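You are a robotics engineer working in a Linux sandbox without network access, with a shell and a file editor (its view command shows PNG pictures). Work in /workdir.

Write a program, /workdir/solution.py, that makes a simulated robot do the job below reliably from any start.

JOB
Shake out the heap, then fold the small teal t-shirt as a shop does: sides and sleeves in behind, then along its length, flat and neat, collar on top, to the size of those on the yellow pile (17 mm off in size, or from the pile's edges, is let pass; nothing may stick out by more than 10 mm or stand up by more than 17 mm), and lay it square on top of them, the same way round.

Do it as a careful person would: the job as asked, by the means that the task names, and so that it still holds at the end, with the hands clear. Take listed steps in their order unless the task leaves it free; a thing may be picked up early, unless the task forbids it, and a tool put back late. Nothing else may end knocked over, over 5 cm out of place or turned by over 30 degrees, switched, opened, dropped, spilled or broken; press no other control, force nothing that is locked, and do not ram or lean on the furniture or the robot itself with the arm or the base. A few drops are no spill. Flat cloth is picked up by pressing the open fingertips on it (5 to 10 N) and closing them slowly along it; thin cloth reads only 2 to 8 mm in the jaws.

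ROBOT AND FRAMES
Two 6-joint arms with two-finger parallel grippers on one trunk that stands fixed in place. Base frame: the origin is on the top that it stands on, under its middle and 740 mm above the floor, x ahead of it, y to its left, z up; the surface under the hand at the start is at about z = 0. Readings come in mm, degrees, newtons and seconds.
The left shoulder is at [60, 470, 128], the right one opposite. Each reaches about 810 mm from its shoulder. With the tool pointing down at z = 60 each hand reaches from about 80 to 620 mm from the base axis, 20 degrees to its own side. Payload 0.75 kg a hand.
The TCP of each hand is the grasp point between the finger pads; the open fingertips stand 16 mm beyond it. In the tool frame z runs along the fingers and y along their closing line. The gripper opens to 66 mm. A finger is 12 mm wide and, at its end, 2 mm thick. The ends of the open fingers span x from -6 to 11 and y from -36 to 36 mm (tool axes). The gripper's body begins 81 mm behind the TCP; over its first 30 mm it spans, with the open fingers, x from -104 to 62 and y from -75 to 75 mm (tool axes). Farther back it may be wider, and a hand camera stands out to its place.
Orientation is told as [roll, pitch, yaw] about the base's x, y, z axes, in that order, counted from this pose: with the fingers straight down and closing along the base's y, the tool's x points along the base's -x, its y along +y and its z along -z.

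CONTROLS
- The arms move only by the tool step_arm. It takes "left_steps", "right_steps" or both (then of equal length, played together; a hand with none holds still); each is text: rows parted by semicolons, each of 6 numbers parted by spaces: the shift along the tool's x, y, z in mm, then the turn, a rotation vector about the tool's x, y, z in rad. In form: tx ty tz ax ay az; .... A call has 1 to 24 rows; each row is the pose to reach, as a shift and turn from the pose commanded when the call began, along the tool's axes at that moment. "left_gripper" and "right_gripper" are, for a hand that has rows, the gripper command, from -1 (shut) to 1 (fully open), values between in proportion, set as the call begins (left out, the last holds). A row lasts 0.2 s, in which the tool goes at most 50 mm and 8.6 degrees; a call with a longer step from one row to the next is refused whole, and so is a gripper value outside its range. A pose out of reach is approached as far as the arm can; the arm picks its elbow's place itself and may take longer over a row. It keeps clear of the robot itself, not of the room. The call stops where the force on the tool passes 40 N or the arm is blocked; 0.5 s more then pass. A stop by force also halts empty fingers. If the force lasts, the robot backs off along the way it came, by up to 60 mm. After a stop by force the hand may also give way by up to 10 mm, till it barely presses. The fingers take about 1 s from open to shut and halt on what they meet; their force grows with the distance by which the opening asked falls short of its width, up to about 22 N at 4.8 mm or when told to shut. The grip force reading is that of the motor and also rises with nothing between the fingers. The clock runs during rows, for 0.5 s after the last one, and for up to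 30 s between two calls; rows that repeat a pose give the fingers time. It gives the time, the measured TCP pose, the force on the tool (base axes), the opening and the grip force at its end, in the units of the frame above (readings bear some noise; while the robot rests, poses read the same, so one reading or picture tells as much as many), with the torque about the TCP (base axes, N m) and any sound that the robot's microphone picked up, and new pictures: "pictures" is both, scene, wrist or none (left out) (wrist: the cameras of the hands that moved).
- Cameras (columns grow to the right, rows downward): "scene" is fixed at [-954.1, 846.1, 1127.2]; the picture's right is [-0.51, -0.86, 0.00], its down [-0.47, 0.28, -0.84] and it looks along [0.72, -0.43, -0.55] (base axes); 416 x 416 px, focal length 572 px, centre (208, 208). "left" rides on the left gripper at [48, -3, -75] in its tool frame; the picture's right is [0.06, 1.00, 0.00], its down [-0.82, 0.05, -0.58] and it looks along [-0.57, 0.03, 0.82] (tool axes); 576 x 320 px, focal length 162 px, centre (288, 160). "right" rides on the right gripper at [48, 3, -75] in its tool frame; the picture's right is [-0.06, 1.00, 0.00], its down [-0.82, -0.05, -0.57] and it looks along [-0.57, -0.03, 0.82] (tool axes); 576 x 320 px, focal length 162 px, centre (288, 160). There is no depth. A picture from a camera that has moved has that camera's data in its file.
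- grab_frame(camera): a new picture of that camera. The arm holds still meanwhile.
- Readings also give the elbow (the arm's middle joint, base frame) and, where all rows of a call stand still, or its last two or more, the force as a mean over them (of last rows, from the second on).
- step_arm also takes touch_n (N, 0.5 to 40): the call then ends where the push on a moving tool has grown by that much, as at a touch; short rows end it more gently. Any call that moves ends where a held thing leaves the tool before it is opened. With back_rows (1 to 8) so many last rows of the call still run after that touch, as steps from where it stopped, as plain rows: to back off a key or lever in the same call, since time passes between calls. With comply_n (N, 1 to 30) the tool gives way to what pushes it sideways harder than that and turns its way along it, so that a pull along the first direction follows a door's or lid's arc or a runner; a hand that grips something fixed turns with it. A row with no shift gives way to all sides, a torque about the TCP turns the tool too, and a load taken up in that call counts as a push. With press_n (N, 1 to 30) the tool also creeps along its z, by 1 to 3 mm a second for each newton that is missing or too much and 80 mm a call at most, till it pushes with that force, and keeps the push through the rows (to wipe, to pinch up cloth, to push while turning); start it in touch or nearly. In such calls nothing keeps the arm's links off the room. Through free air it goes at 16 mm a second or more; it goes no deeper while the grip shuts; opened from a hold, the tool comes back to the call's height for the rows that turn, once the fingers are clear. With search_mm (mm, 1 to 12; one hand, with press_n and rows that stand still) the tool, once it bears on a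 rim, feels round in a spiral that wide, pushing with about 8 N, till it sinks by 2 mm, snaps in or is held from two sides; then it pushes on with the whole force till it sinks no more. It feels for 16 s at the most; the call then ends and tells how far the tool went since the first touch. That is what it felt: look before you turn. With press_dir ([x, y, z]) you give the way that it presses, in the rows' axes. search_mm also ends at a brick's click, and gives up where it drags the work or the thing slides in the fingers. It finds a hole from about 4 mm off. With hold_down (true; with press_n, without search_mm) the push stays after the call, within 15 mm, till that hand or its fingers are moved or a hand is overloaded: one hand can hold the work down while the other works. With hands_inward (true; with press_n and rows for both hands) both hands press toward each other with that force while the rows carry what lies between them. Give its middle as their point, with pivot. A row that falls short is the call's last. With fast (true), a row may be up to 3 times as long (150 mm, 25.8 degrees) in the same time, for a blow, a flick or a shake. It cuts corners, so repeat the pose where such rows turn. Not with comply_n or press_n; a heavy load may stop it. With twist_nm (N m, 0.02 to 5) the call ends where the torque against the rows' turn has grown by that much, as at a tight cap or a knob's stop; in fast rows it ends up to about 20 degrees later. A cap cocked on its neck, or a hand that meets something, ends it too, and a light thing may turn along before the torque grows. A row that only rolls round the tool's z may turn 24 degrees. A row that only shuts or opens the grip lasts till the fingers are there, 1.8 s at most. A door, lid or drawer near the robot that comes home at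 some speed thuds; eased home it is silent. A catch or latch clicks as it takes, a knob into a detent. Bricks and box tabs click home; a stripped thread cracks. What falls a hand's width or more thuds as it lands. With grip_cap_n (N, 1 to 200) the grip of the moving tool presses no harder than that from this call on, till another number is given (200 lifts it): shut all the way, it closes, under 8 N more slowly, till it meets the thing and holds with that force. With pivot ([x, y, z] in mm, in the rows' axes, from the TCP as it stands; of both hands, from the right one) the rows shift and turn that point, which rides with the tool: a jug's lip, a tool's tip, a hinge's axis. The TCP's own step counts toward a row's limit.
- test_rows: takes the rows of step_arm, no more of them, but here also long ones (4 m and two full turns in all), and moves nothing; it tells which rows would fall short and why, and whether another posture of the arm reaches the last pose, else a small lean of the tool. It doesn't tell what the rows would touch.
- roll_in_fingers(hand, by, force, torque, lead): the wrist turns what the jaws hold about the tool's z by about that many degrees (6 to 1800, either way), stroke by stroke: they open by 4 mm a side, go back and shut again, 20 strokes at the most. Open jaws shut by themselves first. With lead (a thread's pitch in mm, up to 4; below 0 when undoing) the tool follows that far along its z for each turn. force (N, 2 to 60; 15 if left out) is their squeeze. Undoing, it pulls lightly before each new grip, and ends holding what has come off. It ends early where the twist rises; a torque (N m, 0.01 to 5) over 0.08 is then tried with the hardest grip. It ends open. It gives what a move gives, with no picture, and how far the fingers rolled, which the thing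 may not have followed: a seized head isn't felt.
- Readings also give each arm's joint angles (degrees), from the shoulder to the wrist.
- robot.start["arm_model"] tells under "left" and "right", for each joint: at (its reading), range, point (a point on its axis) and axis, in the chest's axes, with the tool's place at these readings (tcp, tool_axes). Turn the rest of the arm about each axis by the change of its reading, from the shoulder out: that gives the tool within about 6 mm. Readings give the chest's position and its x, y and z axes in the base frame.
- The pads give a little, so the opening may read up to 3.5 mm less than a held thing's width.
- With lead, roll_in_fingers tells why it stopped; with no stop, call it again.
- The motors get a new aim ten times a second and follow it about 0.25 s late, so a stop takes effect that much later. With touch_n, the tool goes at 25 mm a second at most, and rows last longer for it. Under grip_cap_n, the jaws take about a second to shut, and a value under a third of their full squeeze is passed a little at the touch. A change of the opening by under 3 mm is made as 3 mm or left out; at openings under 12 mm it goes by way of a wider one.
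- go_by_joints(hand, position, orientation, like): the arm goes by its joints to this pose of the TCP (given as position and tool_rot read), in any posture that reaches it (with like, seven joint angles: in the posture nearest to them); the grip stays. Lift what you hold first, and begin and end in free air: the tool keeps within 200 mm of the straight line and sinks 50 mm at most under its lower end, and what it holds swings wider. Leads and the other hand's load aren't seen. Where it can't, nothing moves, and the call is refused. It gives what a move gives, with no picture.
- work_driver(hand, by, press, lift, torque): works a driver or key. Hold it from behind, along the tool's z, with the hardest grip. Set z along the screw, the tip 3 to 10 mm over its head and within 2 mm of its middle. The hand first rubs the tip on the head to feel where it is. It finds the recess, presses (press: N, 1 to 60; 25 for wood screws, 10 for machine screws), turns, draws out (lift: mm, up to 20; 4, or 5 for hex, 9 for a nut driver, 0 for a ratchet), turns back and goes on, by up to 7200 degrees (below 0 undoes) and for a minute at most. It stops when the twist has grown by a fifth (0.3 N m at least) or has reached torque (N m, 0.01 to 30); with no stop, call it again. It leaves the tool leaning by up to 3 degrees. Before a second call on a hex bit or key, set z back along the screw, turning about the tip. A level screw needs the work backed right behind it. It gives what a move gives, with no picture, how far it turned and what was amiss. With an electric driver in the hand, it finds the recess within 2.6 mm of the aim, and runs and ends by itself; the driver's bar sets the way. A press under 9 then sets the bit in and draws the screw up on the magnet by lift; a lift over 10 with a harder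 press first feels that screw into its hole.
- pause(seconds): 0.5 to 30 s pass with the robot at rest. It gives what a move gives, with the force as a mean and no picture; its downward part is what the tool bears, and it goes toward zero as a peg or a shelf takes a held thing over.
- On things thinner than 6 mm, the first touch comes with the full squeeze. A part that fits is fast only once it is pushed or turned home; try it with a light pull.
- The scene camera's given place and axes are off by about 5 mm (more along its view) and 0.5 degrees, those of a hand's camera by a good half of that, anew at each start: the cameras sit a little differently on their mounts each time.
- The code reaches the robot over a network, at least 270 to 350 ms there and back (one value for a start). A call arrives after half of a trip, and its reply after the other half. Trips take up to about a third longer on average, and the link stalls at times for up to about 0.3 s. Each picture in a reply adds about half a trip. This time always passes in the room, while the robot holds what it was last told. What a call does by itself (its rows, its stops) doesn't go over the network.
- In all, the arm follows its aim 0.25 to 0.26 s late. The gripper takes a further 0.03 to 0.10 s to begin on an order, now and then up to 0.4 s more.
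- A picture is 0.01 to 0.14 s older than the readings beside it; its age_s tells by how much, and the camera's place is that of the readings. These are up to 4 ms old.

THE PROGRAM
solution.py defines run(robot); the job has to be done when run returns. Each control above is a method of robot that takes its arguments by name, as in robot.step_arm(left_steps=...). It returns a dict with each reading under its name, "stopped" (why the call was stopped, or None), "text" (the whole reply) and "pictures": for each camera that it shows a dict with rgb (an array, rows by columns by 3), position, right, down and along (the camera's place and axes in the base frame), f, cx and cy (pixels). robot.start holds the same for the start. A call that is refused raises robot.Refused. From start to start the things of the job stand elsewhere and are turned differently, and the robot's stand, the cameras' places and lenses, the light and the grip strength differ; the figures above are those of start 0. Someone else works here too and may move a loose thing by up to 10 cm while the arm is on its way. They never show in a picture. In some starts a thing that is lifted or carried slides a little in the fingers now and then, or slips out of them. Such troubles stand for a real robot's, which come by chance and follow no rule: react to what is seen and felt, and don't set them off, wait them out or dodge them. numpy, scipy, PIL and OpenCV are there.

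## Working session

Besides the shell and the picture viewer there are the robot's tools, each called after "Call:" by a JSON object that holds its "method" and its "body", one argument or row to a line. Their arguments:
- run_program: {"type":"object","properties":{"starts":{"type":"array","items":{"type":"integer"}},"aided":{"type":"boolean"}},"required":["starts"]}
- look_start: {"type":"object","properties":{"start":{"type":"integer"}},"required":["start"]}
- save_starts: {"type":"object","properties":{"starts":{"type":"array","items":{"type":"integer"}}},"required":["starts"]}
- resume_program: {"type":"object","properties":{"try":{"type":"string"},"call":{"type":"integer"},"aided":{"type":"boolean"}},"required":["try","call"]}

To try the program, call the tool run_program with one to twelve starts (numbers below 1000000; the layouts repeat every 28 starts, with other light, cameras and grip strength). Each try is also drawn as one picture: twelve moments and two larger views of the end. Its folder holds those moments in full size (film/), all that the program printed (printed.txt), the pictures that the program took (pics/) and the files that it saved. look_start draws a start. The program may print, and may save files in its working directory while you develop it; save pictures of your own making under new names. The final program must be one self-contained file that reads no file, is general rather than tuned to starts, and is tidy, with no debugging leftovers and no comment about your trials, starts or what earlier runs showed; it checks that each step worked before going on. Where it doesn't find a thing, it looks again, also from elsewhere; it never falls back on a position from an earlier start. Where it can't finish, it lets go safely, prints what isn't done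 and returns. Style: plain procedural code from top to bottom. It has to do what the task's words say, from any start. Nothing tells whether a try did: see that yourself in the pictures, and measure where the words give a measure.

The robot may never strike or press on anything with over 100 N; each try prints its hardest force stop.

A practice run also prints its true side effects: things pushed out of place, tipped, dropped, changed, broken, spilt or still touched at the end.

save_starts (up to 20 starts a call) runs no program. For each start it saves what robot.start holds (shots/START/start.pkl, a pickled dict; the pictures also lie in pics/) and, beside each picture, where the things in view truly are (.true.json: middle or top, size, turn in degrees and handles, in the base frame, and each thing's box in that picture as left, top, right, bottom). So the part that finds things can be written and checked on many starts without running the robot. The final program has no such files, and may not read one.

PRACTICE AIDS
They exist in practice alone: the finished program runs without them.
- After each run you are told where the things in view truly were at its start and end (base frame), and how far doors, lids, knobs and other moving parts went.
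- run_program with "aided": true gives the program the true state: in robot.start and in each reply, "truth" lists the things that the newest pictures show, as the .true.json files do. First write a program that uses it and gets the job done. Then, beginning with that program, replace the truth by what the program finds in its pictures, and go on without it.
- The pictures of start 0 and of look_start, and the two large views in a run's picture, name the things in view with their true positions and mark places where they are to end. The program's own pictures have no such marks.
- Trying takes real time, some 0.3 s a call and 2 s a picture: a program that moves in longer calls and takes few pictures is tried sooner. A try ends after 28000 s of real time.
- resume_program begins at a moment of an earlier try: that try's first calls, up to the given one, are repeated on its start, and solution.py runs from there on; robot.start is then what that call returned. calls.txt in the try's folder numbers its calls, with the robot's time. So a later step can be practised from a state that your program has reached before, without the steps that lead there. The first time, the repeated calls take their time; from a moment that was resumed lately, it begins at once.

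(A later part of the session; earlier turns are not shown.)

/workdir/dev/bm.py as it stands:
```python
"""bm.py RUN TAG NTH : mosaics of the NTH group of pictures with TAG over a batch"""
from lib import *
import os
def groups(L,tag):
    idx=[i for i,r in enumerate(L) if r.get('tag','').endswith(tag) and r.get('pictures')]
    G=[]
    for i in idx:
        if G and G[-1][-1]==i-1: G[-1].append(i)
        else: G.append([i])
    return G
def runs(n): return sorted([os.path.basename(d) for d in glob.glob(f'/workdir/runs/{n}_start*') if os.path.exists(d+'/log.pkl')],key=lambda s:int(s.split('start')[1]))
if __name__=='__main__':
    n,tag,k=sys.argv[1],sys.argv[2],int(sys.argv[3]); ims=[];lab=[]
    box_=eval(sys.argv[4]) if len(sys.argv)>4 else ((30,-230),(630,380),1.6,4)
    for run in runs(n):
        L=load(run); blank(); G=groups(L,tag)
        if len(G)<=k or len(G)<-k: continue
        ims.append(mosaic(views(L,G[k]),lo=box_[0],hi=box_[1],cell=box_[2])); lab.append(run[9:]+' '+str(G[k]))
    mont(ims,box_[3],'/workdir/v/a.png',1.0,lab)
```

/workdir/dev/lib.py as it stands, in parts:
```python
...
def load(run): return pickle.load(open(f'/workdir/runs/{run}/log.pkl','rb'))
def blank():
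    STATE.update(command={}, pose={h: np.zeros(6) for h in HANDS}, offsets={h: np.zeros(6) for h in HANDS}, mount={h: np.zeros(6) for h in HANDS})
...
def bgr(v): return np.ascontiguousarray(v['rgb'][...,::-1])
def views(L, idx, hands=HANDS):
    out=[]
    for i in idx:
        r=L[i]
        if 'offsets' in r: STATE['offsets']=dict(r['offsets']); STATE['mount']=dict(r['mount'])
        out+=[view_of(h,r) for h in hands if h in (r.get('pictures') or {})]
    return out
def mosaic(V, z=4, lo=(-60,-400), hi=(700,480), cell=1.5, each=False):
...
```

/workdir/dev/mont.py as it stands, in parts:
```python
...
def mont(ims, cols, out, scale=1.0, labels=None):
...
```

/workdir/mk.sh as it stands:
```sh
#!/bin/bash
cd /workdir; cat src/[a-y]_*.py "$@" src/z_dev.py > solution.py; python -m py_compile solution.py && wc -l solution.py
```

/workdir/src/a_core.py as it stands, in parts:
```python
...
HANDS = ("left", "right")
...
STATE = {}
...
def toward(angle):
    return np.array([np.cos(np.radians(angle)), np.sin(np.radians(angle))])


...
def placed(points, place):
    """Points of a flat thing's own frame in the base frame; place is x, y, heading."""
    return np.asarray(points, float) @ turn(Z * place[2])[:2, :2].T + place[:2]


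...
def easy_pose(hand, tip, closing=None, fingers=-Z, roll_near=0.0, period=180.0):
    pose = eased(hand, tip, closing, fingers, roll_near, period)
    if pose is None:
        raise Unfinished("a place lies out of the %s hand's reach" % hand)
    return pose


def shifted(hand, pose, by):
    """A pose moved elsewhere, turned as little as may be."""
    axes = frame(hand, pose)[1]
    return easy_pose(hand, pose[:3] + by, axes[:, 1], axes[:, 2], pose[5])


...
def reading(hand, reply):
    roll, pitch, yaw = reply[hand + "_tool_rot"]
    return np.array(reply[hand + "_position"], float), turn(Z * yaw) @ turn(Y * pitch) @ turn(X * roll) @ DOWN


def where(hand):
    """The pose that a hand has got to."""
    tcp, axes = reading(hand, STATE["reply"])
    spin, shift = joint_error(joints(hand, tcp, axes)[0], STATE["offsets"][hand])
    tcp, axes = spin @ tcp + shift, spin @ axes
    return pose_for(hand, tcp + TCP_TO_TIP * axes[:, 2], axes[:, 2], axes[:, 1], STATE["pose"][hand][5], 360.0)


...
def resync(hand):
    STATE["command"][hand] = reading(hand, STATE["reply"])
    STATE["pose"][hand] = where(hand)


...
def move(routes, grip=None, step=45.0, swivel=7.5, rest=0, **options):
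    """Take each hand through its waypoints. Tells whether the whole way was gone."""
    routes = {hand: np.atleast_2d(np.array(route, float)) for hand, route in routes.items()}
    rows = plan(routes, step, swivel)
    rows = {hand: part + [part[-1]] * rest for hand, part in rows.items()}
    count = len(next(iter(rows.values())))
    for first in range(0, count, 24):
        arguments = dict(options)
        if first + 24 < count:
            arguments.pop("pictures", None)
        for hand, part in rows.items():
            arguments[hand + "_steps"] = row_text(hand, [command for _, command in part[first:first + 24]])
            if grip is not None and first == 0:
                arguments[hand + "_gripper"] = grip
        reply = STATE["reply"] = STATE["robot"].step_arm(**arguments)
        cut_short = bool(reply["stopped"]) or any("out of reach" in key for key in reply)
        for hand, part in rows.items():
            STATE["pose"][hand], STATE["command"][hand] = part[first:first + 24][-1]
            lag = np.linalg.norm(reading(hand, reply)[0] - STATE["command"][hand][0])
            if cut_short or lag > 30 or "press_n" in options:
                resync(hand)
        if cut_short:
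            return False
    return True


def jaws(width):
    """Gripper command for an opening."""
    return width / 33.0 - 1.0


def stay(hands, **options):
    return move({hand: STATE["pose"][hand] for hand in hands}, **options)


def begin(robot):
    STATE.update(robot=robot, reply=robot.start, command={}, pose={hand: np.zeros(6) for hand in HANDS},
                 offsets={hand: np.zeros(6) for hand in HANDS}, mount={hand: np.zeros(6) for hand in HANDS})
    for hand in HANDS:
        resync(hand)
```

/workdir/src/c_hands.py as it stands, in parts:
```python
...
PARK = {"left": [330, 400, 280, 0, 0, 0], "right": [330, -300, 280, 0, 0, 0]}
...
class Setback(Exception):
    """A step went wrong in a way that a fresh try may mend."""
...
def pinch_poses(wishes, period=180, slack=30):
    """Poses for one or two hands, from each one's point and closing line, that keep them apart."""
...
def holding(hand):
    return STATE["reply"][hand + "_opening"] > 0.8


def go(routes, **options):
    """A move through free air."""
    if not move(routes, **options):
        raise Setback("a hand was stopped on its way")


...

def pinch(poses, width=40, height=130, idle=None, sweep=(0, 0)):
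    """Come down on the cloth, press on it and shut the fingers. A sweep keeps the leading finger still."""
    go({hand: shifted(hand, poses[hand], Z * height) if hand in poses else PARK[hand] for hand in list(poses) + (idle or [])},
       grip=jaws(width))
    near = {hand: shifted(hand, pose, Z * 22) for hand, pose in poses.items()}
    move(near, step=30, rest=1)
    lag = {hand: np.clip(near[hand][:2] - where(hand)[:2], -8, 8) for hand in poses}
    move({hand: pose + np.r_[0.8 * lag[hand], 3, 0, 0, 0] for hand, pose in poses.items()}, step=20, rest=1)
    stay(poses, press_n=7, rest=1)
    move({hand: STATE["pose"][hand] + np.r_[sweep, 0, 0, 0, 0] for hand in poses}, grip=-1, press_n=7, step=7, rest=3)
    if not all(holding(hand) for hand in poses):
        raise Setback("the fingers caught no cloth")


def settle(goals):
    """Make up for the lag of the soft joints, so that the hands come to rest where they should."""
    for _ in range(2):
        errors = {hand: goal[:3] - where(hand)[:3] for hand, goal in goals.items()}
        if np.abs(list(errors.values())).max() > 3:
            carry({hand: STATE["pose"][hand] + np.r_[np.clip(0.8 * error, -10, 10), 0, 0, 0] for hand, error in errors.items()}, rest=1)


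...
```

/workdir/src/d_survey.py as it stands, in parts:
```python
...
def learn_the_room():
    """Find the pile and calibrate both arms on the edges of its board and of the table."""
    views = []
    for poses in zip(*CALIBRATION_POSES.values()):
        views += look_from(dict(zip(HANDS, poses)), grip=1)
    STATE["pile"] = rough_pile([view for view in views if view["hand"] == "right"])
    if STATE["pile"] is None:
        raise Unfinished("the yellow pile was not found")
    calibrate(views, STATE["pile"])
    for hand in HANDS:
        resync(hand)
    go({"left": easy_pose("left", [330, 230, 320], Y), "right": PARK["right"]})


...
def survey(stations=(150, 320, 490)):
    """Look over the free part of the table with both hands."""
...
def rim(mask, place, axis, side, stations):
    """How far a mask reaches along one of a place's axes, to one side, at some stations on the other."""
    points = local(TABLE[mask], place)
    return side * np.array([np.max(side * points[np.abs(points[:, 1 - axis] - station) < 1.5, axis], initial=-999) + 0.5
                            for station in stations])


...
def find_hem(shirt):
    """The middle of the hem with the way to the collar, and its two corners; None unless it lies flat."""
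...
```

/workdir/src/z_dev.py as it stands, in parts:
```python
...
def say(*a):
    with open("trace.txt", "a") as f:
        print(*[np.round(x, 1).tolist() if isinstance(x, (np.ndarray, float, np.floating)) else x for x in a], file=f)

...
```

```bash
cd /workdir && cat > /tmp/f.py <<'E'
import sys; sys.path.insert(0,'/workdir/dev')
from bm import *
ims=[];lab=[]
for run in ('015_start1','015_start15'):
    L=load(run); blank()
    for G in groups(L,'survey')[-4:]:
        ims.append(mosaic(views(L,G),lo=(80,-150),hi=(610,370),cell=1.3)); lab.append(run[9:]+' '+str(G))
    for r in L:
        for t in r.get('truth') or []:
            if 'teal' in t['name']: last=t
    print(last)
mont(ims,4,'/workdir/v/a.png',1.0,lab)
E
python /tmp/f.py
```

```text
{'name': 'small teal t-shirt', 'centre': [90.0, -246.0, 69.0], 'corners': [[48.0, -346.0, 80.0], [244.0, -263.0, 53.0], [191.0, -121.0, 58.0], [-13.0, -200.0, 69.0]], 'top_z': 119.0, 'own_corners': [[165.0, -162.0, 82.0], [211.0, -239.0, 84.0], [145.0, -255.0, 64.0], [25.0, -223.0, 102.0]], 'lies_open': 0.29, 'neck': [120.0, -313.0, 75.0]}
{'name': 'small teal t-shirt', 'centre': [276.0, -71.0, 89.0], 'corners': [[259.0, -186.0, 85.0], [371.0, -94.0, 72.0], [314.0, 78.0, 4.0], [183.0, 59.0, 4.0]], 'top_z': 306.0, 'own_corners': [[271.0, -186.0, 87.0], [270.0, -91.0, 303.0], [283.0, -68.0, 26.0], [317.0, -27.0, 18.0]], 'lies_open': 0.24, 'neck': [261.0, 61.0, 2.0]}
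```

View /workdir/v/a.png

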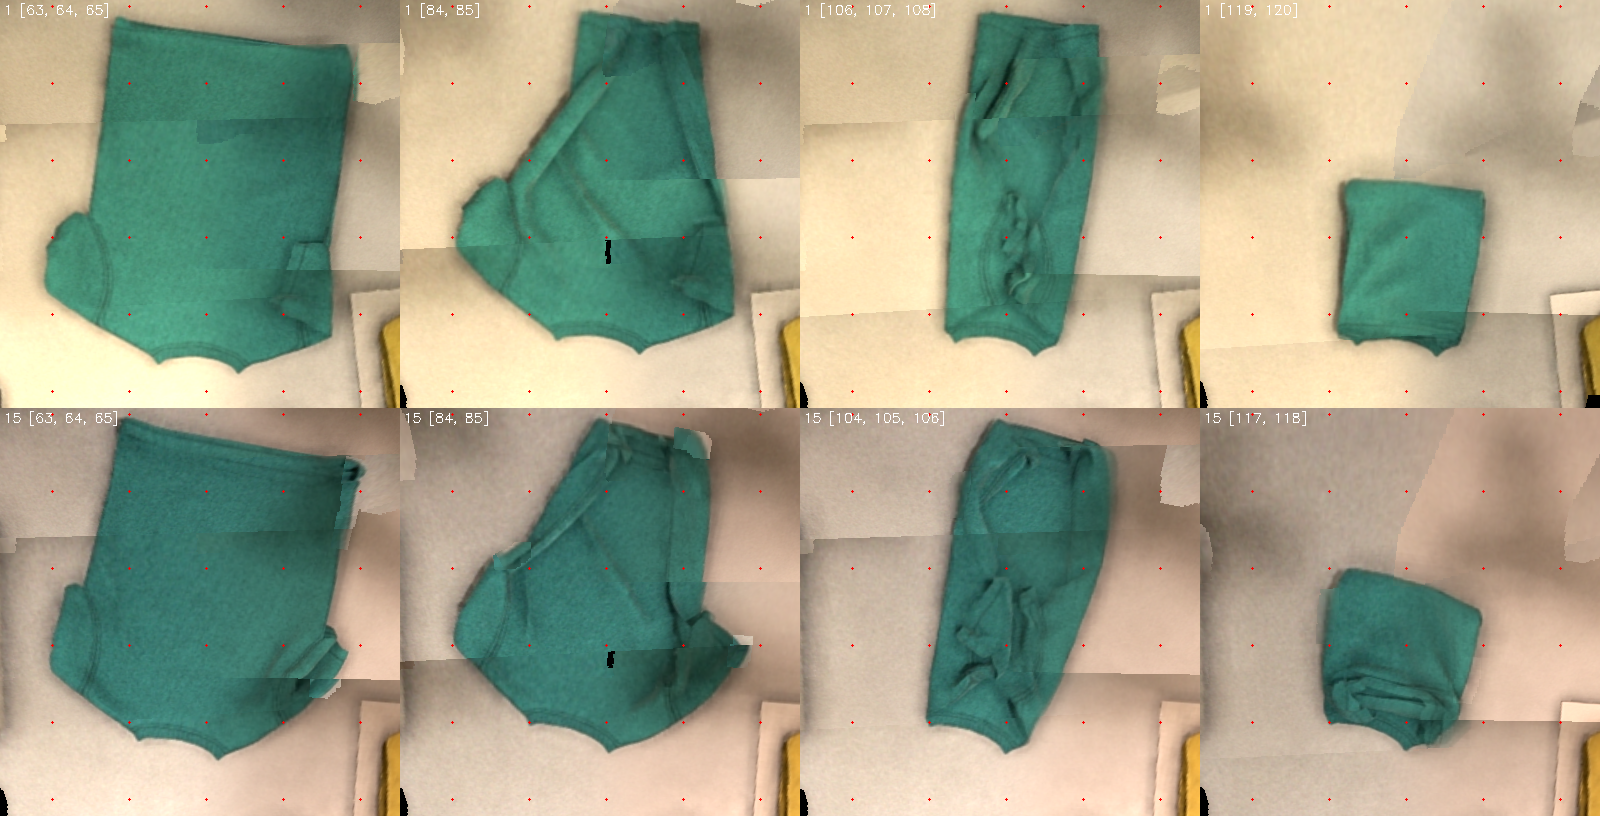

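```bash
cd /workdir && grep -A1 -n "stack" runs/015_start1/trace.txt | cut -c1-230 | tail -32; ls runs/015_start1/film runs/015_start1/pics | tail -32 | tr '\n' ' '; cat dev/mont.py
```

```text
155:[121] stack t=314.1 real=1630 l:[330, 400, 276, -2, 0, 0] F[6, -1, 4] o66.0 g0 
156:[122] stack>look_at_pile t=319.9 real=1635 r:[75, -220, 285, -3, 0, -51] F[0, 5, 3] o66.0 g0 
157:[123] stack>look_at_pile t=322.4 real=1638 r:[22, -266, 284, -7, 0, -79] F[-1, 5, 3] o66.0 g0 
158-      T [[178, 169, 9], [167, 44, 7], [212, 54, 5], [278, 103, 15]] neck [165.0, 111.0, 2.0] top 42.0 open 0.2
159:[124] stack>look_at_pile t=328.3 real=1644 r:[116, -213, 283, -2, 0, 70] F[-1, -4, -3] o66.0 g0 
160:[125] stack>look_at_pile t=329.7 real=1647 r:[120, -210, 282, -2, 0, 76] F[-2, -3, -3] o66.0 g0 
161-      T [[178, 169, 9], [167, 44, 7], [212, 54, 5], [278, 103, 15]] neck [165.0, 111.0, 2.0] top 42.0 open 0.2
--
163:[126] stack>pinch_pair>pinch t=334.1 real=1652 l:[176, 179, 130, 36, -16, 20] F[1, 0, 3] o50.1 g0 r:[169, 30, 116, 8, 1, -9] F[-1, -7, 0] o50.1 g0 
164:[127] stack>pinch_pair>pinch t=336.0 real=1658 l:[175, 178, 23, 37, -16, 19] F[0, -2, 2] o50.1 g0 r:[169, 31, 14, 8, 1, -9] F[0, 1, 3] o50.1 g0 
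165:[128] stack>pinch_pair>pinch t=337.6 real=1672 l:[180, 173, 9, 38, -15, 20] F[-1, 3, 14] o49.8 g0 r:[171, 40, 7, 10, 1, -9] F[-2, -7, 16] o49.9 g0 
166:[129] stack>pinch_pair>pinch t=338.9 real=1683 l:[180, 173, 9, 38, -15, 20] F[-3, 4, 13] o49.8 g0 r:[171, 40, 7, 10, 1, -9] F[0, -5, 12] o50.1 g0 
167:[130] stack>pinch_pair>pinch t=341.1 real=1704 l:[196, 171, 9, 38, -16, 18] F[-6, 1, 12] o2.9 g30 r:[185, 38, 6, 10, 2, -9] F[-3, -6, 9] o4.9 g6 
168:[131] stack t=344.8 real=1734 l:[364, 155, 289, 15, -17, 48] F[-5, 3, -4] o2.9 g31 r:[352, 15, 288, 29, 9, -20] F[-4, -8, -6] o2.6 g31 
169:[132] stack t=352.1 real=1794 l:[-9, -169, 241, 48, -6, -9] F[1, 7, -2] o2.7 g31 r:[1, -296, 259, -16, 24, 13] F[1, 4, 1] o2.5 g31 !!gaps 3 34 144 
170-      T [[-58, -197, 229], [-11, -282, 258], [-6, -271, 206], [-27, -234, 81]] neck [-16.0, -322.0, 183.0] top 281.0 open 0.1
171:[133] stack t=356.8 real=1832 l:[183, -140, 65, 46, -19, 3] F[-1, 0, 4] o2.7 g31 r:[191, -281, 74, -17, 18, -43] F[-4, -3, 0] o2.5 g31 
172:[134] stack>settle t=358.0 real=1845 l:[180, -139, 65, 45, -19, 3] F[-3, 5, 0] o2.7 g31 r:[195, -278, 75, -17, 18, -44] F[-3, -3, 0] o2.5 g31 
173:[135] stack>settle t=359.3 real=1857 l:[179, -142, 69, 45, -19, 3] F[-2, 4, 0] o2.7 g31 r:[193, -276, 75, -17, 18, -44] F[-3, -3, -1] o2.5 g32 
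174:[136] stack>let_go t=360.8 real=1870 l:[178, -141, 70, 44, -19, 3] F[-1, 5, -1] o23.7 g0 r:[193, -276, 76, -17, 18, -44] F[-3, -3, 1] o24.4 g0 
175:[137] stack>let_go t=362.5 real=1883 l:[189, -146, 187, 44, -20, 3] F[0, 0, -4] o23.7 g0 r:[205, -273, 200, -19, 17, -46] F[1, 0, -4] o24.4 g0 
176:[138] stack t=367.0 real=1892 l:[328, 401, 283, 1, -2, 1] F[-3, 1, -4] o23.7 g0 
177:[139] stack>look_at_pile t=370.7 real=1898 r:[28, -249, 283, -5, 0, -81] F[0, 1, -1] o65.7 g0 
178-      T [[165, -162, 82], [211, -239, 84], [145, -255, 64], [25, -223, 102]] neck [120.0, -313.0, 75.0] top 119.0 open 0.3
179:[140] stack>look_at_pile t=376.7 real=1904 r:[123, -195, 285, -1, 0, 71] F[-1, -4, -4] o65.7 g0 
180:[141] stack>look_at_pile t=378.2 real=1906 r:[126, -193, 285, -1, 0, 77] F[-2, -4, -3] o65.7 g0 
181-      T [[165, -162, 82], [211, -239, 84], [145, -255, 64], [25, -223, 102]] neck [120.0, -313.0, 75.0] top 119.0 open 0.3
112_right.json 112_right.png 136_left.json 136_left.png 136_right.json 136_right.png 138_left.json 138_left.png 138_right.json 138_right.png 139_left.json 139_left.png 139_right.json 139_right.png 151_left.json 151_left.png 151_right.json 151_right.png 153_left.json 153_left.png 153_right.json 153_right.png 156_right.json 156_right.png 159_right.json 159_right.png 166_scene.json 166_scene.png 173_right.json 173_right.png 176_right.json 176_right.png import sys, cv2, numpy as np
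def mont(ims, cols, out, scale=1.0, labels=None):
    ims=[cv2.imread(i) if isinstance(i,str) else i for i in ims]
    ims=[cv2.resize(i,None,fx=scale,fy=scale,interpolation=cv2.INTER_CUBIC if scale>1 else cv2.INTER_AREA) for i in ims]
    H=max(i.shape[0] for i in ims); W=max(i.shape[1] for i in ims)
    rows=(len(ims)+cols-1)//cols
    M=np.zeros((rows*H,cols*W,3),np.uint8)
    for k,i in enumerate(ims):
        if labels: 
            i=i.copy(); cv2.putText(i,str(labels[k]),(3,14),0,0.45,(255,255,255),1)
        M[k//cols*H:k//cols*H+i.shape[0],k%cols*W:k%cols*W+i.shape[1]]=i
    cv2.imwrite(out,M)
if __name__=="__main__":
    fs=sys.argv[3:]
    mont(fs,int(sys.argv[1]),'/workdir/v/a.png',float(sys.argv[2]),[f.replace('runs/','').replace('/pics','').replace('.png','') for f in fs])
```

```bash
cd /workdir && cat > /tmp/f.py <<'E'
import sys; sys.path.insert(0,'/workdir/dev')
from bm import *
ims=[];lab=[]
lo,hi,cell=(120,-220),(640,380),1.9
for run in runs('015'):
    L=load(run); blank()
    n=0
    for G in groups(L,'survey'):
        if 'open_out>let_go' in L[G[0]-1].get('tag','') and n<2:
            n+=1
            im=mosaic(views(L,G),lo=lo,hi=hi,cell=cell)
            t=[t for i in G for t in L[i].get('truth') or [] if 'teal' in t['name']][-1]
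            for p,c in zip(t['own_corners']+[t['neck']],['H0','H1','S2','S3','N']):
                q=(int((hi[1]-p[1])/cell),int((hi[0]-p[0])/cell)); cv2.circle(im,q,2,(0,255,255),-1); cv2.putText(im,c+':%d'%p[2],q,0,0.4,(0,255,255),1)
            ims.append(im); lab.append(run[9:]+' '+str(G[0]))
mont(ims,5,'/workdir/v/a.png',1.0,lab)
E
python /tmp/f.py
```

```text
(no output)
```

View /workdir/v/a.png

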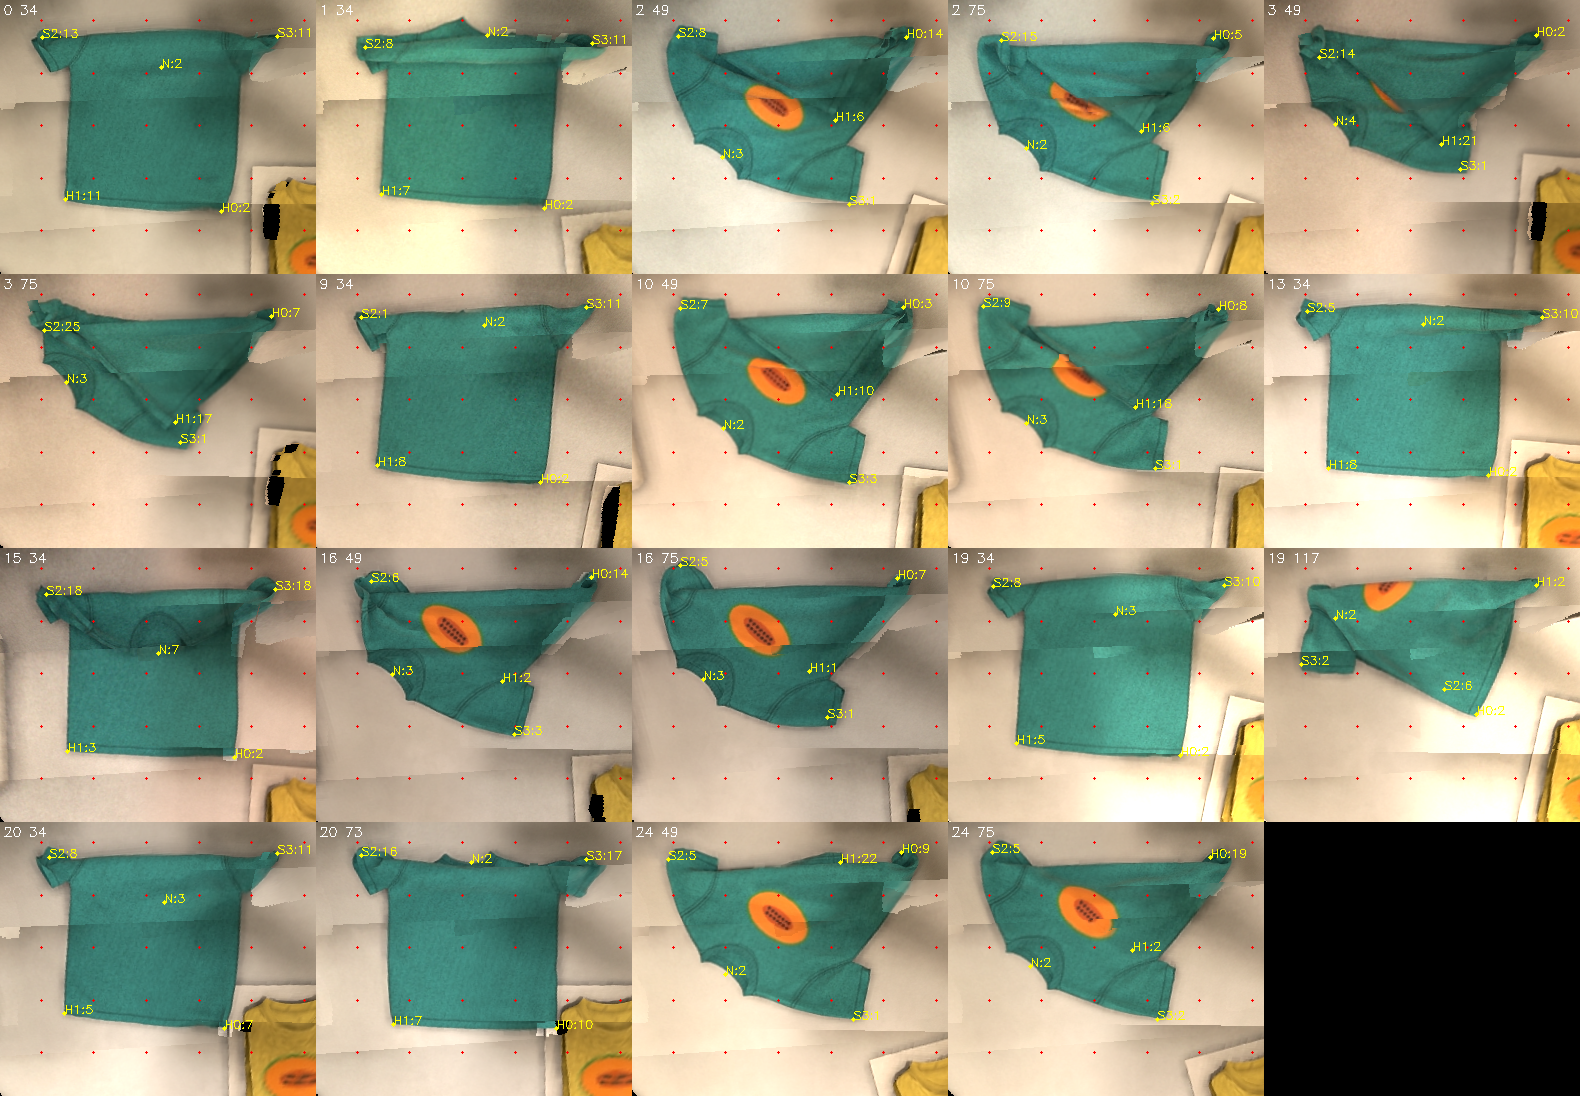

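```bash
cd /workdir && cat > dev/after.py <<'E'
"""after.py RUN PREVTAG [lo,hi,cell,cols] : surveys that follow a call whose tag contains PREVTAG"""
import sys
from bm import *
ims=[];lab=[]
lo,hi,cell,cols=eval(sys.argv[3]) if len(sys.argv)>3 else ((80,-150),(620,390),1.4,4)
for run in runs(sys.argv[1]):
    L=load(run); blank()
    for G in groups(L,'survey'):
        if any(k in L[G[0]-1].get('tag','') for k in sys.argv[2].split(',')):
            im=mosaic(views(L,G),lo=lo,hi=hi,cell=cell)
            T=[t for i in G for t in L[i].get('truth') or [] if 'teal' in t['name']]
            if T:
                t=T[-1]
                for p,c in zip(t['own_corners']+[t['neck']],['H0','H1','S2','S3','N']):
                    q=(int((hi[1]-p[1])/cell),int((hi[0]-p[0])/cell)); cv2.circle(im,q,2,(0,255,255),-1); cv2.putText(im,c+':%d'%p[2],q,0,0.35,(0,255,255),1)
            ims.append(im); lab.append(run[9:]+' @'+str(G[0])+(' top %d'%t['top_z'] if T else ''))
mont(ims[:int(sys.argv[4]) if len(sys.argv)>4 else 24],cols,'/workdir/v/a.png',1.0,lab)
E
python dev/after.py 015 'lay_by_hem>let_go'
```

```text
(no output)
```

View /workdir/v/a.png

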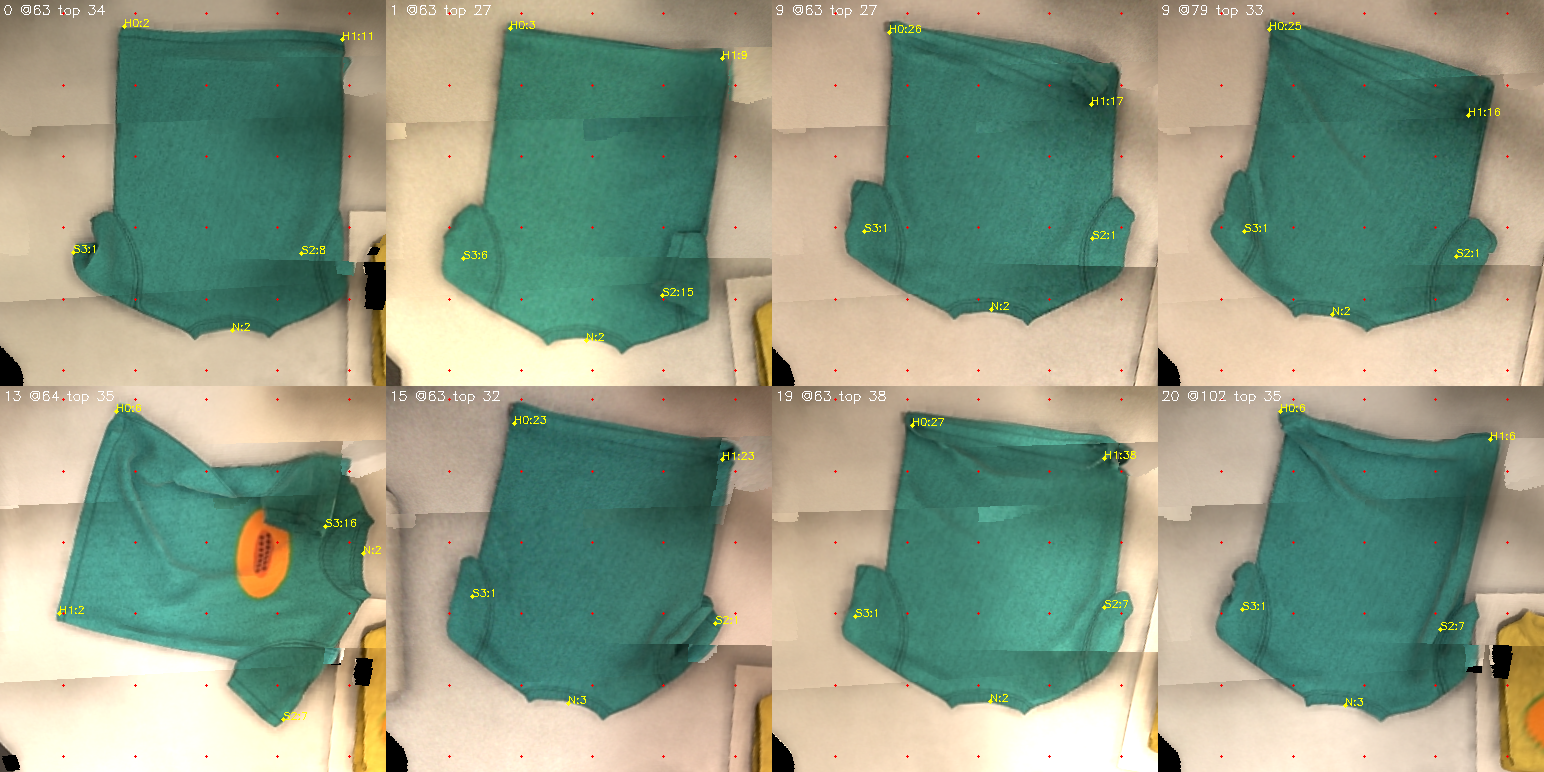

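```bash
cd /workdir && python - <<'E'
import re
p='src/a_core.py'; s=open(p).read()
s=s.replace('''            STATE["pose"][hand], STATE["command"][hand] = part[first:first + 24][-1]
            lag = np.linalg.norm(reading(hand, reply)[0] - STATE["command"][hand][0])
            if cut_short or lag > 30 or "press_n" in options:
                resync(hand)
''','''            pose, (tcp, axes) = part[first:first + 24][-1]
            crept = ((reading(hand, reply)[0] - tcp) @ axes[:, 2] + 3) * axes[:, 2] * ("press_n" in options)
            STATE["pose"][hand], STATE["command"][hand] = pose + np.r_[crept, 0, 0, 0], (tcp + crept, axes)
            if cut_short:
                resync(hand)
''')
open(p,'w').write(s)
p='src/d_survey.py'; s=open(p).read()
s=s.replace('''    for hand in HANDS:
        resync(hand)
    go({"left": easy_pose("left", [330, 230, 320], Y)''','''    go({"left": easy_pose("left", [330, 230, 320], Y)''')
open(p,'w').write(s)
p='src/c_hands.py'; s=open(p).read()
a=s.index('def pinch(poses'); b=s.index('def settle')
s=s[:a]+'''def pinch(poses, width=40, height=130, idle=None, sweep=(0, 0), thickness=4):
    """Come down on the cloth, press on it and shut the fingers. A sweep keeps the leading finger still."""
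    go({hand: shifted(hand, poses[hand], Z * height) if hand in poses else PARK[hand] for hand in list(poses) + (idle or [])},
       grip=jaws(width))
    near = {hand: shifted(hand, pose, Z * (thickness + 22)) for hand, pose in poses.items()}
    move(near, step=30, rest=1)
    lag = {hand: np.clip(near[hand][:3] - where(hand)[:3], -25, 25) for hand in poses}
    move({hand: pose + np.r_[lag[hand] + Z * (thickness + 2), 0, 0, 0] for hand, pose in poses.items()}, step=20, rest=1)
    for _ in range(4):
        before = [where(hand)[2] for hand in poses]
        stay(poses, press_n=7, rest=2)
        if max(np.subtract(before, [where(hand)[2] for hand in poses])) < 5:
            break
    move({hand: STATE["pose"][hand] + np.r_[sweep, 0, 0, 0, 0] for hand in poses}, grip=-1, press_n=7, step=7, rest=3)
    if not all(holding(hand) for hand in poses):
        raise Setback("the fingers caught no cloth")


'''+s[b:]
s=s.replace('''    for hand in HANDS:
        resync(hand)
    held =''','''    held =''')
open(p,'w').write(s)
E
cat >> src/z_dev.py <<'E'

def restore(robot, run, call):
    """Take over calibration and bookkeeping in a resumed try."""
    begin(robot)
    old = pickle.load(open(f"/workdir/runs/{run}/log.pkl", "rb"))
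    STATE["offsets"], STATE["mount"] = old[-1]["offsets"], old[-1]["mount"]
    for line in open(f"/workdir/runs/{run}/trace.txt"):
        if line.startswith("pile [") and "room" in line:
            STATE["pile"] = np.array(eval(line[5:].split(" room")[0]))
    for hand in HANDS:
        resync(hand)
        tcp, axes = STATE["command"][hand]
        STATE["command"][hand] = tcp + 5 * Z, axes
E
grep -n "grab_frame\|pictures" runs/015_start1/calls.txt | sed -n 10,18p | cut -c1-120; grep -n "survey\|READY" runs/015_start1/trace.txt | sed -n 7,11p | cut -c1-150; head -c 600 runs/015_start1/calls.txt
cat > dev/x5.py <<'E'
def run(robot):
    restore(robot, "015_start1", 65)
    sight = survey()
    hem, corners = find_hem(sight["shirt"])
    axis = np.r_[hem[:2], 172.0]
    for hand, side, x, g, sw in (("left", -1, 50, 12, 1), ("left", -1, 120, 20, 1), ("left", -1, 190, 20, 0), ("right", 1, 60, 28, 1), ("right", 1, 170, 8, 1)):
        edge = placed([x, rim(sight["shirt"], axis, 1, side, [x - 5, x, x + 5]).mean()], axis)
        inward = -side * toward(axis[2] + 90)
        width = 34
        poses = pinch_poses({hand: (np.r_[edge + (g - width / 2) * inward, 0], inward)}, slack=0)
        say("TEST", hand, g, sw, edge, poses[hand])
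        try:
            pinch(poses, width=width, height=70, sweep=sw * width / 2 * inward, idle=[h for h in HANDS if h != hand] if x < 100 else None)
        except Setback as s:
            say(s)
        stay([hand], pictures="wrist")
        p = STATE["pose"][hand].copy()
        move({hand: shifted(hand, p, np.r_[25 * inward, 45])}, pictures="wrist", rest=1)
        move({hand: shifted(hand, p, np.r_[-g / 2 * inward, 12])}, pictures="wrist", rest=1, step=15)
        stay([hand], grip=jaws(24), pictures="wrist", rest=1)
        move({hand: shifted(hand, STATE["pose"][hand], Z * 50)}, pictures="wrist", rest=1)
    survey((300, 480))
E
./mk.sh dev/x5.py
```

```text
83:[63] spread>survey t=184.2 real=995 l:[494, 218, 280, 15, 0, -28] F[1, 0, -4] o65.7 g0 r:[491, -40, 302, 42, 0, 37] F[9, 10, 6] o66.0 g0 
85:[64] spread>survey t=186.6 real=999 l:[325, 218, 293, -1, 0, -43] F[4, -4, 2] o65.7 g0 r:[317, -39, 303, 18, -1, 57] F[0, 0, -4] o66.0 g0 
87:[65] spread>survey t=189.1 real=1002 l:[152, 217, 295, -1, 0, -70] F[2, -5, 3] o65.7 g0 r:[145, -43, 309, 4, -1, 78] F[-2, -7, -4] o66.0 g0 
91:READY [561.3, 59.8, 172.9] 430.4
110:[84] fold_sides>survey t=232.9 real=1228 l:[400, 222, 304, 1, 0, -35] F[1, 0, -4] o66.0 g0 r:[400, -44, 296, 26, 0, 48] F[-6, -8, -5] o66.0 g0 
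1 2.6 s step_arm
2 5.8 s step_arm
3 9.3 s step_arm
4 13.2 s step_arm
5 17.1 s step_arm
6 22.1 s step_arm
7 32.9 s step_arm
8 35.7 s step_arm
9 38.2 s step_arm
10 40.6 s step_arm
11 45.4 s step_arm
12 47.3 s step_arm
13 48.6 s step_arm
14 49.9 s step_arm
15 53.0 s step_arm
16 54.6 s step_arm
17 58.1 s step_arm
18 61.8 s step_arm
19 63.6 s step_arm
20 68.0 s step_arm
21 70.4 s step_arm
22 72.7 s step_arm
23 74.9 s step_arm
24 76.8 s step_arm
25 78.1 s step_arm
26 79.3 s step_arm
27 85.8 s step_arm
28 89.3 s step_arm
29 93.0 s step_arm
30 95.3 s step_arm
31 99.3 s step_arm
32 100.8 s step_arm
33 1084 solution.py
```

Call:
{"method": "resume_program", "body": {
  "try": "015_start1",
  "call": 65,
  "aided": true
}}

```text
start 1: the program ran to its end; ended at 286 s after 55 calls; force stops 0; side effects: none; picture: runs/016_start1/film.png
truly, at the start (base frame, mm): small teal t-shirt middle [140.0, 148.0, 37.0], its own corners (two of the hem, then the upper outer ends) [[147.0, 81.0, 1.0], [138.0, 139.0, 2.0], [247.0, 182.0, 1.0], [66.0, 93.0, 1.0]], the middle of its top edge [163.0, 191.0, 7.0], 18% lying open; washing basket middle [345.0, 474.0, 45.0], turned 177.0 degrees; folded yellow t-shirt middle [99.0, -222.0, 39.0], turned -83.0 degrees; folded yellow t-shirt middle [99.0, -215.0, 18.0], turned -86.0 degrees; right ironing board middle [96.0, -220.0, 4.0], turned -84.0 degrees
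truly, at the end (base frame, mm): small teal t-shirt middle [349.0, 101.0, 4.0], its own corners (two of the hem, then the upper outer ends) [[593.0, 221.0, 4.0], [539.0, -84.0, 3.0], [218.0, 14.0, 15.0], [278.0, 290.0, 6.0]], the middle of its top edge [156.0, 125.0, 2.0], 92% lying open; washing basket middle [345.0, 474.0, 45.0], turned 177.0 degrees
```

```bash
cd /workdir && grep -v "^   " runs/016_start1/trace.txt | cut -c1-130 | sed -n 4,60p | sed 's/real=[0-9]* //' ; cat > /tmp/f.py <<'E'
import sys; sys.path.insert(0,'/workdir/dev')
from bm import *
L=load('016_start1'); ims=[]
for i,r in enumerate(L):
    if r.get('pictures') and 'survey' not in r.get('tag','survey'):
        for h,p in r['pictures'].items():
            im=np.clip(bgr(p)[40:230,170:406].astype(float)*1.7,0,255).astype(np.uint8); ims.append(im)
mont(ims,5,'/workdir/v/a.png',1.3)
E
python /tmp/f.py
```

```text
TEST left 12 1 [534.6, 227.2] [535.3, 232.1, 0.0, 0.0, 0.0, -18.6]
[4] pinch t=198.9 l:[529, 233, 63, -1, -1, -19] F[-8, 6, 0] o33.5 g0 r:[333, -297, 272, 0, 1, 1] F[5, 4, 2] o34.1 g0 
[5] _run_module_as_main>pinch t=200.4 l:[533, 230, 24, 0, -1, -19] F[1, -1, 3] o33.5 g0 
[6] _run_module_as_main>pinch t=201.7 l:[534, 230, 7, 0, -1, -19] F[1, 0, 3] o33.5 g1 
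[7] pinch t=203.1 l:[535, 229, 5, 1, -1, -19] F[2, -1, 10] o33.5 g0 
[8] _run_module_as_main>pinch t=205.2 l:[534, 218, 6, 0, -1, -19] F[-2, 2, 11] o2.0 g31 
[9] _run_module_as_main t=206.3 l:[534, 218, 6, 0, -1, -19] F[-3, 2, 10] o2.0 g31 
[10] _run_module_as_main t=207.9 l:[527, 192, 41, 0, -1, -21] F[-9, 5, -1] o2.0 g31 
[11] _run_module_as_main t=209.9 l:[531, 218, 6, 0, -1, -19] F[8, -6, 5] o2.0 g31 
[12] _run_module_as_main t=212.6 l:[531, 219, 6, 0, -1, -19] F[4, -2, 2] o24.1 g0 
[13] _run_module_as_main t=214.3 l:[528, 222, 41, -2, -1, -18] F[1, -2, -4] o24.1 g0 
TEST left 20 1 [464.9, 234.6] [464.5, 231.6, 0.0, 0.0, 0.0, -22.5]
[14] pinch t=215.8 l:[461, 230, 56, -1, -1, -22] F[7, -4, -1] o34.1 g0 
[15] _run_module_as_main>pinch t=217.2 l:[462, 230, 25, 0, -1, -23] F[0, -1, 2] o34.1 g0 
[16] _run_module_as_main>pinch t=218.5 l:[463, 230, 6, 0, -1, -23] F[1, -1, 3] o34.1 g0 
[17] pinch t=220.0 l:[465, 229, 5, 1, -1, -23] F[0, 0, 11] o33.9 g0 
[18] _run_module_as_main>pinch t=222.0 l:[464, 217, 5, 1, -1, -23] F[-6, 5, 9] o2.2 g31 
[19] _run_module_as_main t=223.1 l:[464, 217, 5, 1, -1, -23] F[-6, 5, 10] o2.2 g31 
[20] _run_module_as_main t=224.7 l:[454, 193, 33, -2, -1, -25] F[-2, 1, -2] o2.1 g31 
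[21] _run_module_as_main t=226.9 l:[460, 222, 5, -1, -1, -22] F[7, -6, 3] o2.1 g31 
[22] _run_module_as_main t=228.7 l:[462, 226, 5, -1, -1, -22] F[6, -3, 1] o24.1 g0 
[23] _run_module_as_main t=230.4 l:[458, 228, 46, -2, -1, -22] F[-1, 0, -5] o24.1 g0 
TEST left 20 0 [395.5, 243.9] [395.1, 240.9, 0.0, 0.0, 0.0, -26.4]
[24] pinch t=231.9 l:[393, 241, 61, -1, -1, -27] F[6, -4, -1] o34.1 g0 
[25] _run_module_as_main>pinch t=233.3 l:[393, 239, 27, 0, -1, -27] F[0, -1, 2] o34.1 g0 
[26] _run_module_as_main>pinch t=234.8 l:[394, 239, 6, 0, -1, -27] F[1, 0, 3] o34.1 g0 
[27] pinch t=236.3 l:[396, 237, 4, 1, -1, -27] F[0, 0, 12] o34.1 g0 
[28] _run_module_as_main>pinch t=238.6 l:[395, 233, 5, 1, -1, -27] F[2, -3, 8] o2.3 g31 
[29] _run_module_as_main t=239.6 l:[395, 233, 5, 1, -1, -27] F[2, -4, 8] o2.3 g31 
[30] _run_module_as_main t=241.2 l:[387, 219, 34, -1, -1, -30] F[0, 0, -4] o2.3 g31 
[31] _run_module_as_main t=243.3 l:[394, 249, 10, 0, -1, -26] F[4, -3, 0] o2.3 g31 
[32] _run_module_as_main t=245.1 l:[393, 250, 10, 0, -1, -26] F[1, -1, -1] o24.3 g0 
[33] _run_module_as_main t=246.8 l:[391, 252, 52, -1, -1, -26] F[0, 0, -4] o24.3 g0 
TEST right 28 1 [479.5, -92.5] [481.1, -81.6, 0.0, 0.0, 0.0, 50.7]
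[34] pinch t=249.5 l:[328, 401, 270, -1, -1, 0] F[0, 0, -4] o34.3 g0 r:[480, -85, 63, 5, 0, 51] F[-6, -7, -1] o34.1 g0 
[35] _run_module_as_main>pinch t=251.0 r:[481, -86, 20, 3, 0, 51] F[-7, -6, 0] o34.1 g0 
[36] _run_module_as_main>pinch t=252.3 r:[483, -81, 6, 0, 0, 51] F[-10, -8, 0] o34.1 g0 
[37] pinch t=253.7 r:[484, -79, 5, 0, 0, 51] F[3, 2, 9] o33.8 g0 
[38] _run_module_as_main>pinch t=255.8 r:[488, -64, 5, 1, 0, 51] F[-2, -2, 10] o1.2 g31 
[39] _run_module_as_main t=256.9 r:[488, -64, 5, 1, 0, 51] F[-2, -2, 12] o1.2 g31 
[40] _run_module_as_main t=258.5 r:[485, -40, 22, 10, 0, 52] F[11, 12, -2] o1.2 g30 
[41] _run_module_as_main t=260.6 r:[481, -75, 8, 3, 0, 50] F[-5, -4, 0] o1.2 g31 
[42] _run_module_as_main t=262.3 r:[480, -77, 7, 2, 0, 50] F[-6, -5, 0] o24.2 g0 
[43] _run_module_as_main t=263.9 r:[480, -78, 41, 4, 0, 50] F[10, 9, -1] o24.2 g0 
TEST right 8 1 [371.5, -70.5] [370.3, -79.4, 0.0, 0.0, 0.0, 59.5]
[44] pinch t=265.7 r:[369, -81, 52, -2, 0, 60] F[7, 9, -1] o34.2 g0 
[45] _run_module_as_main>pinch t=267.1 r:[371, -80, 23, 0, 0, 60] F[0, 0, 3] o34.2 g0 
[46] _run_module_as_main>pinch t=268.4 r:[371, -80, 6, 0, 0, 60] F[1, 0, 3] o34.2 g0 
[47] pinch t=269.9 r:[372, -78, 4, 1, 0, 60] F[0, 1, 11] o33.9 g0 
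[48] _run_module_as_main>pinch t=271.9 r:[376, -64, 4, 1, 0, 60] F[-4, -7, 8] o0.0 g24 
the fingers caught no cloth
[49] _run_module_as_main t=273.0 r:[376, -64, 4, 1, 0, 60] F[-5, -7, 8] o0.0 g25 
[50] _run_module_as_main t=274.6 r:[376, -41, 41, 0, 0, 61] F[-5, -8, 0] o0.0 g24 
[51] _run_module_as_main t=276.5 r:[369, -63, 5, 0, 0, 60] F[5, 9, 4] o0.0 g24 
[52] _run_module_as_main t=278.3 r:[372, -66, 5, -1, 0, 60] F[3, 4, 3] o23.9 g0 
[53] _run_module_as_main t=280.0 r:[369, -69, 42, -2, 0, 59] F[0, 1, -5] o24.1 g0 
[54] survey t=282.6 l:[296, 222, 297, 0, -1, -46] F[-2, 2, -1] o66.0 g0 r:[302, -39, 286, 14, 0, 60] F[0, -1, -4] o66.0 g
```

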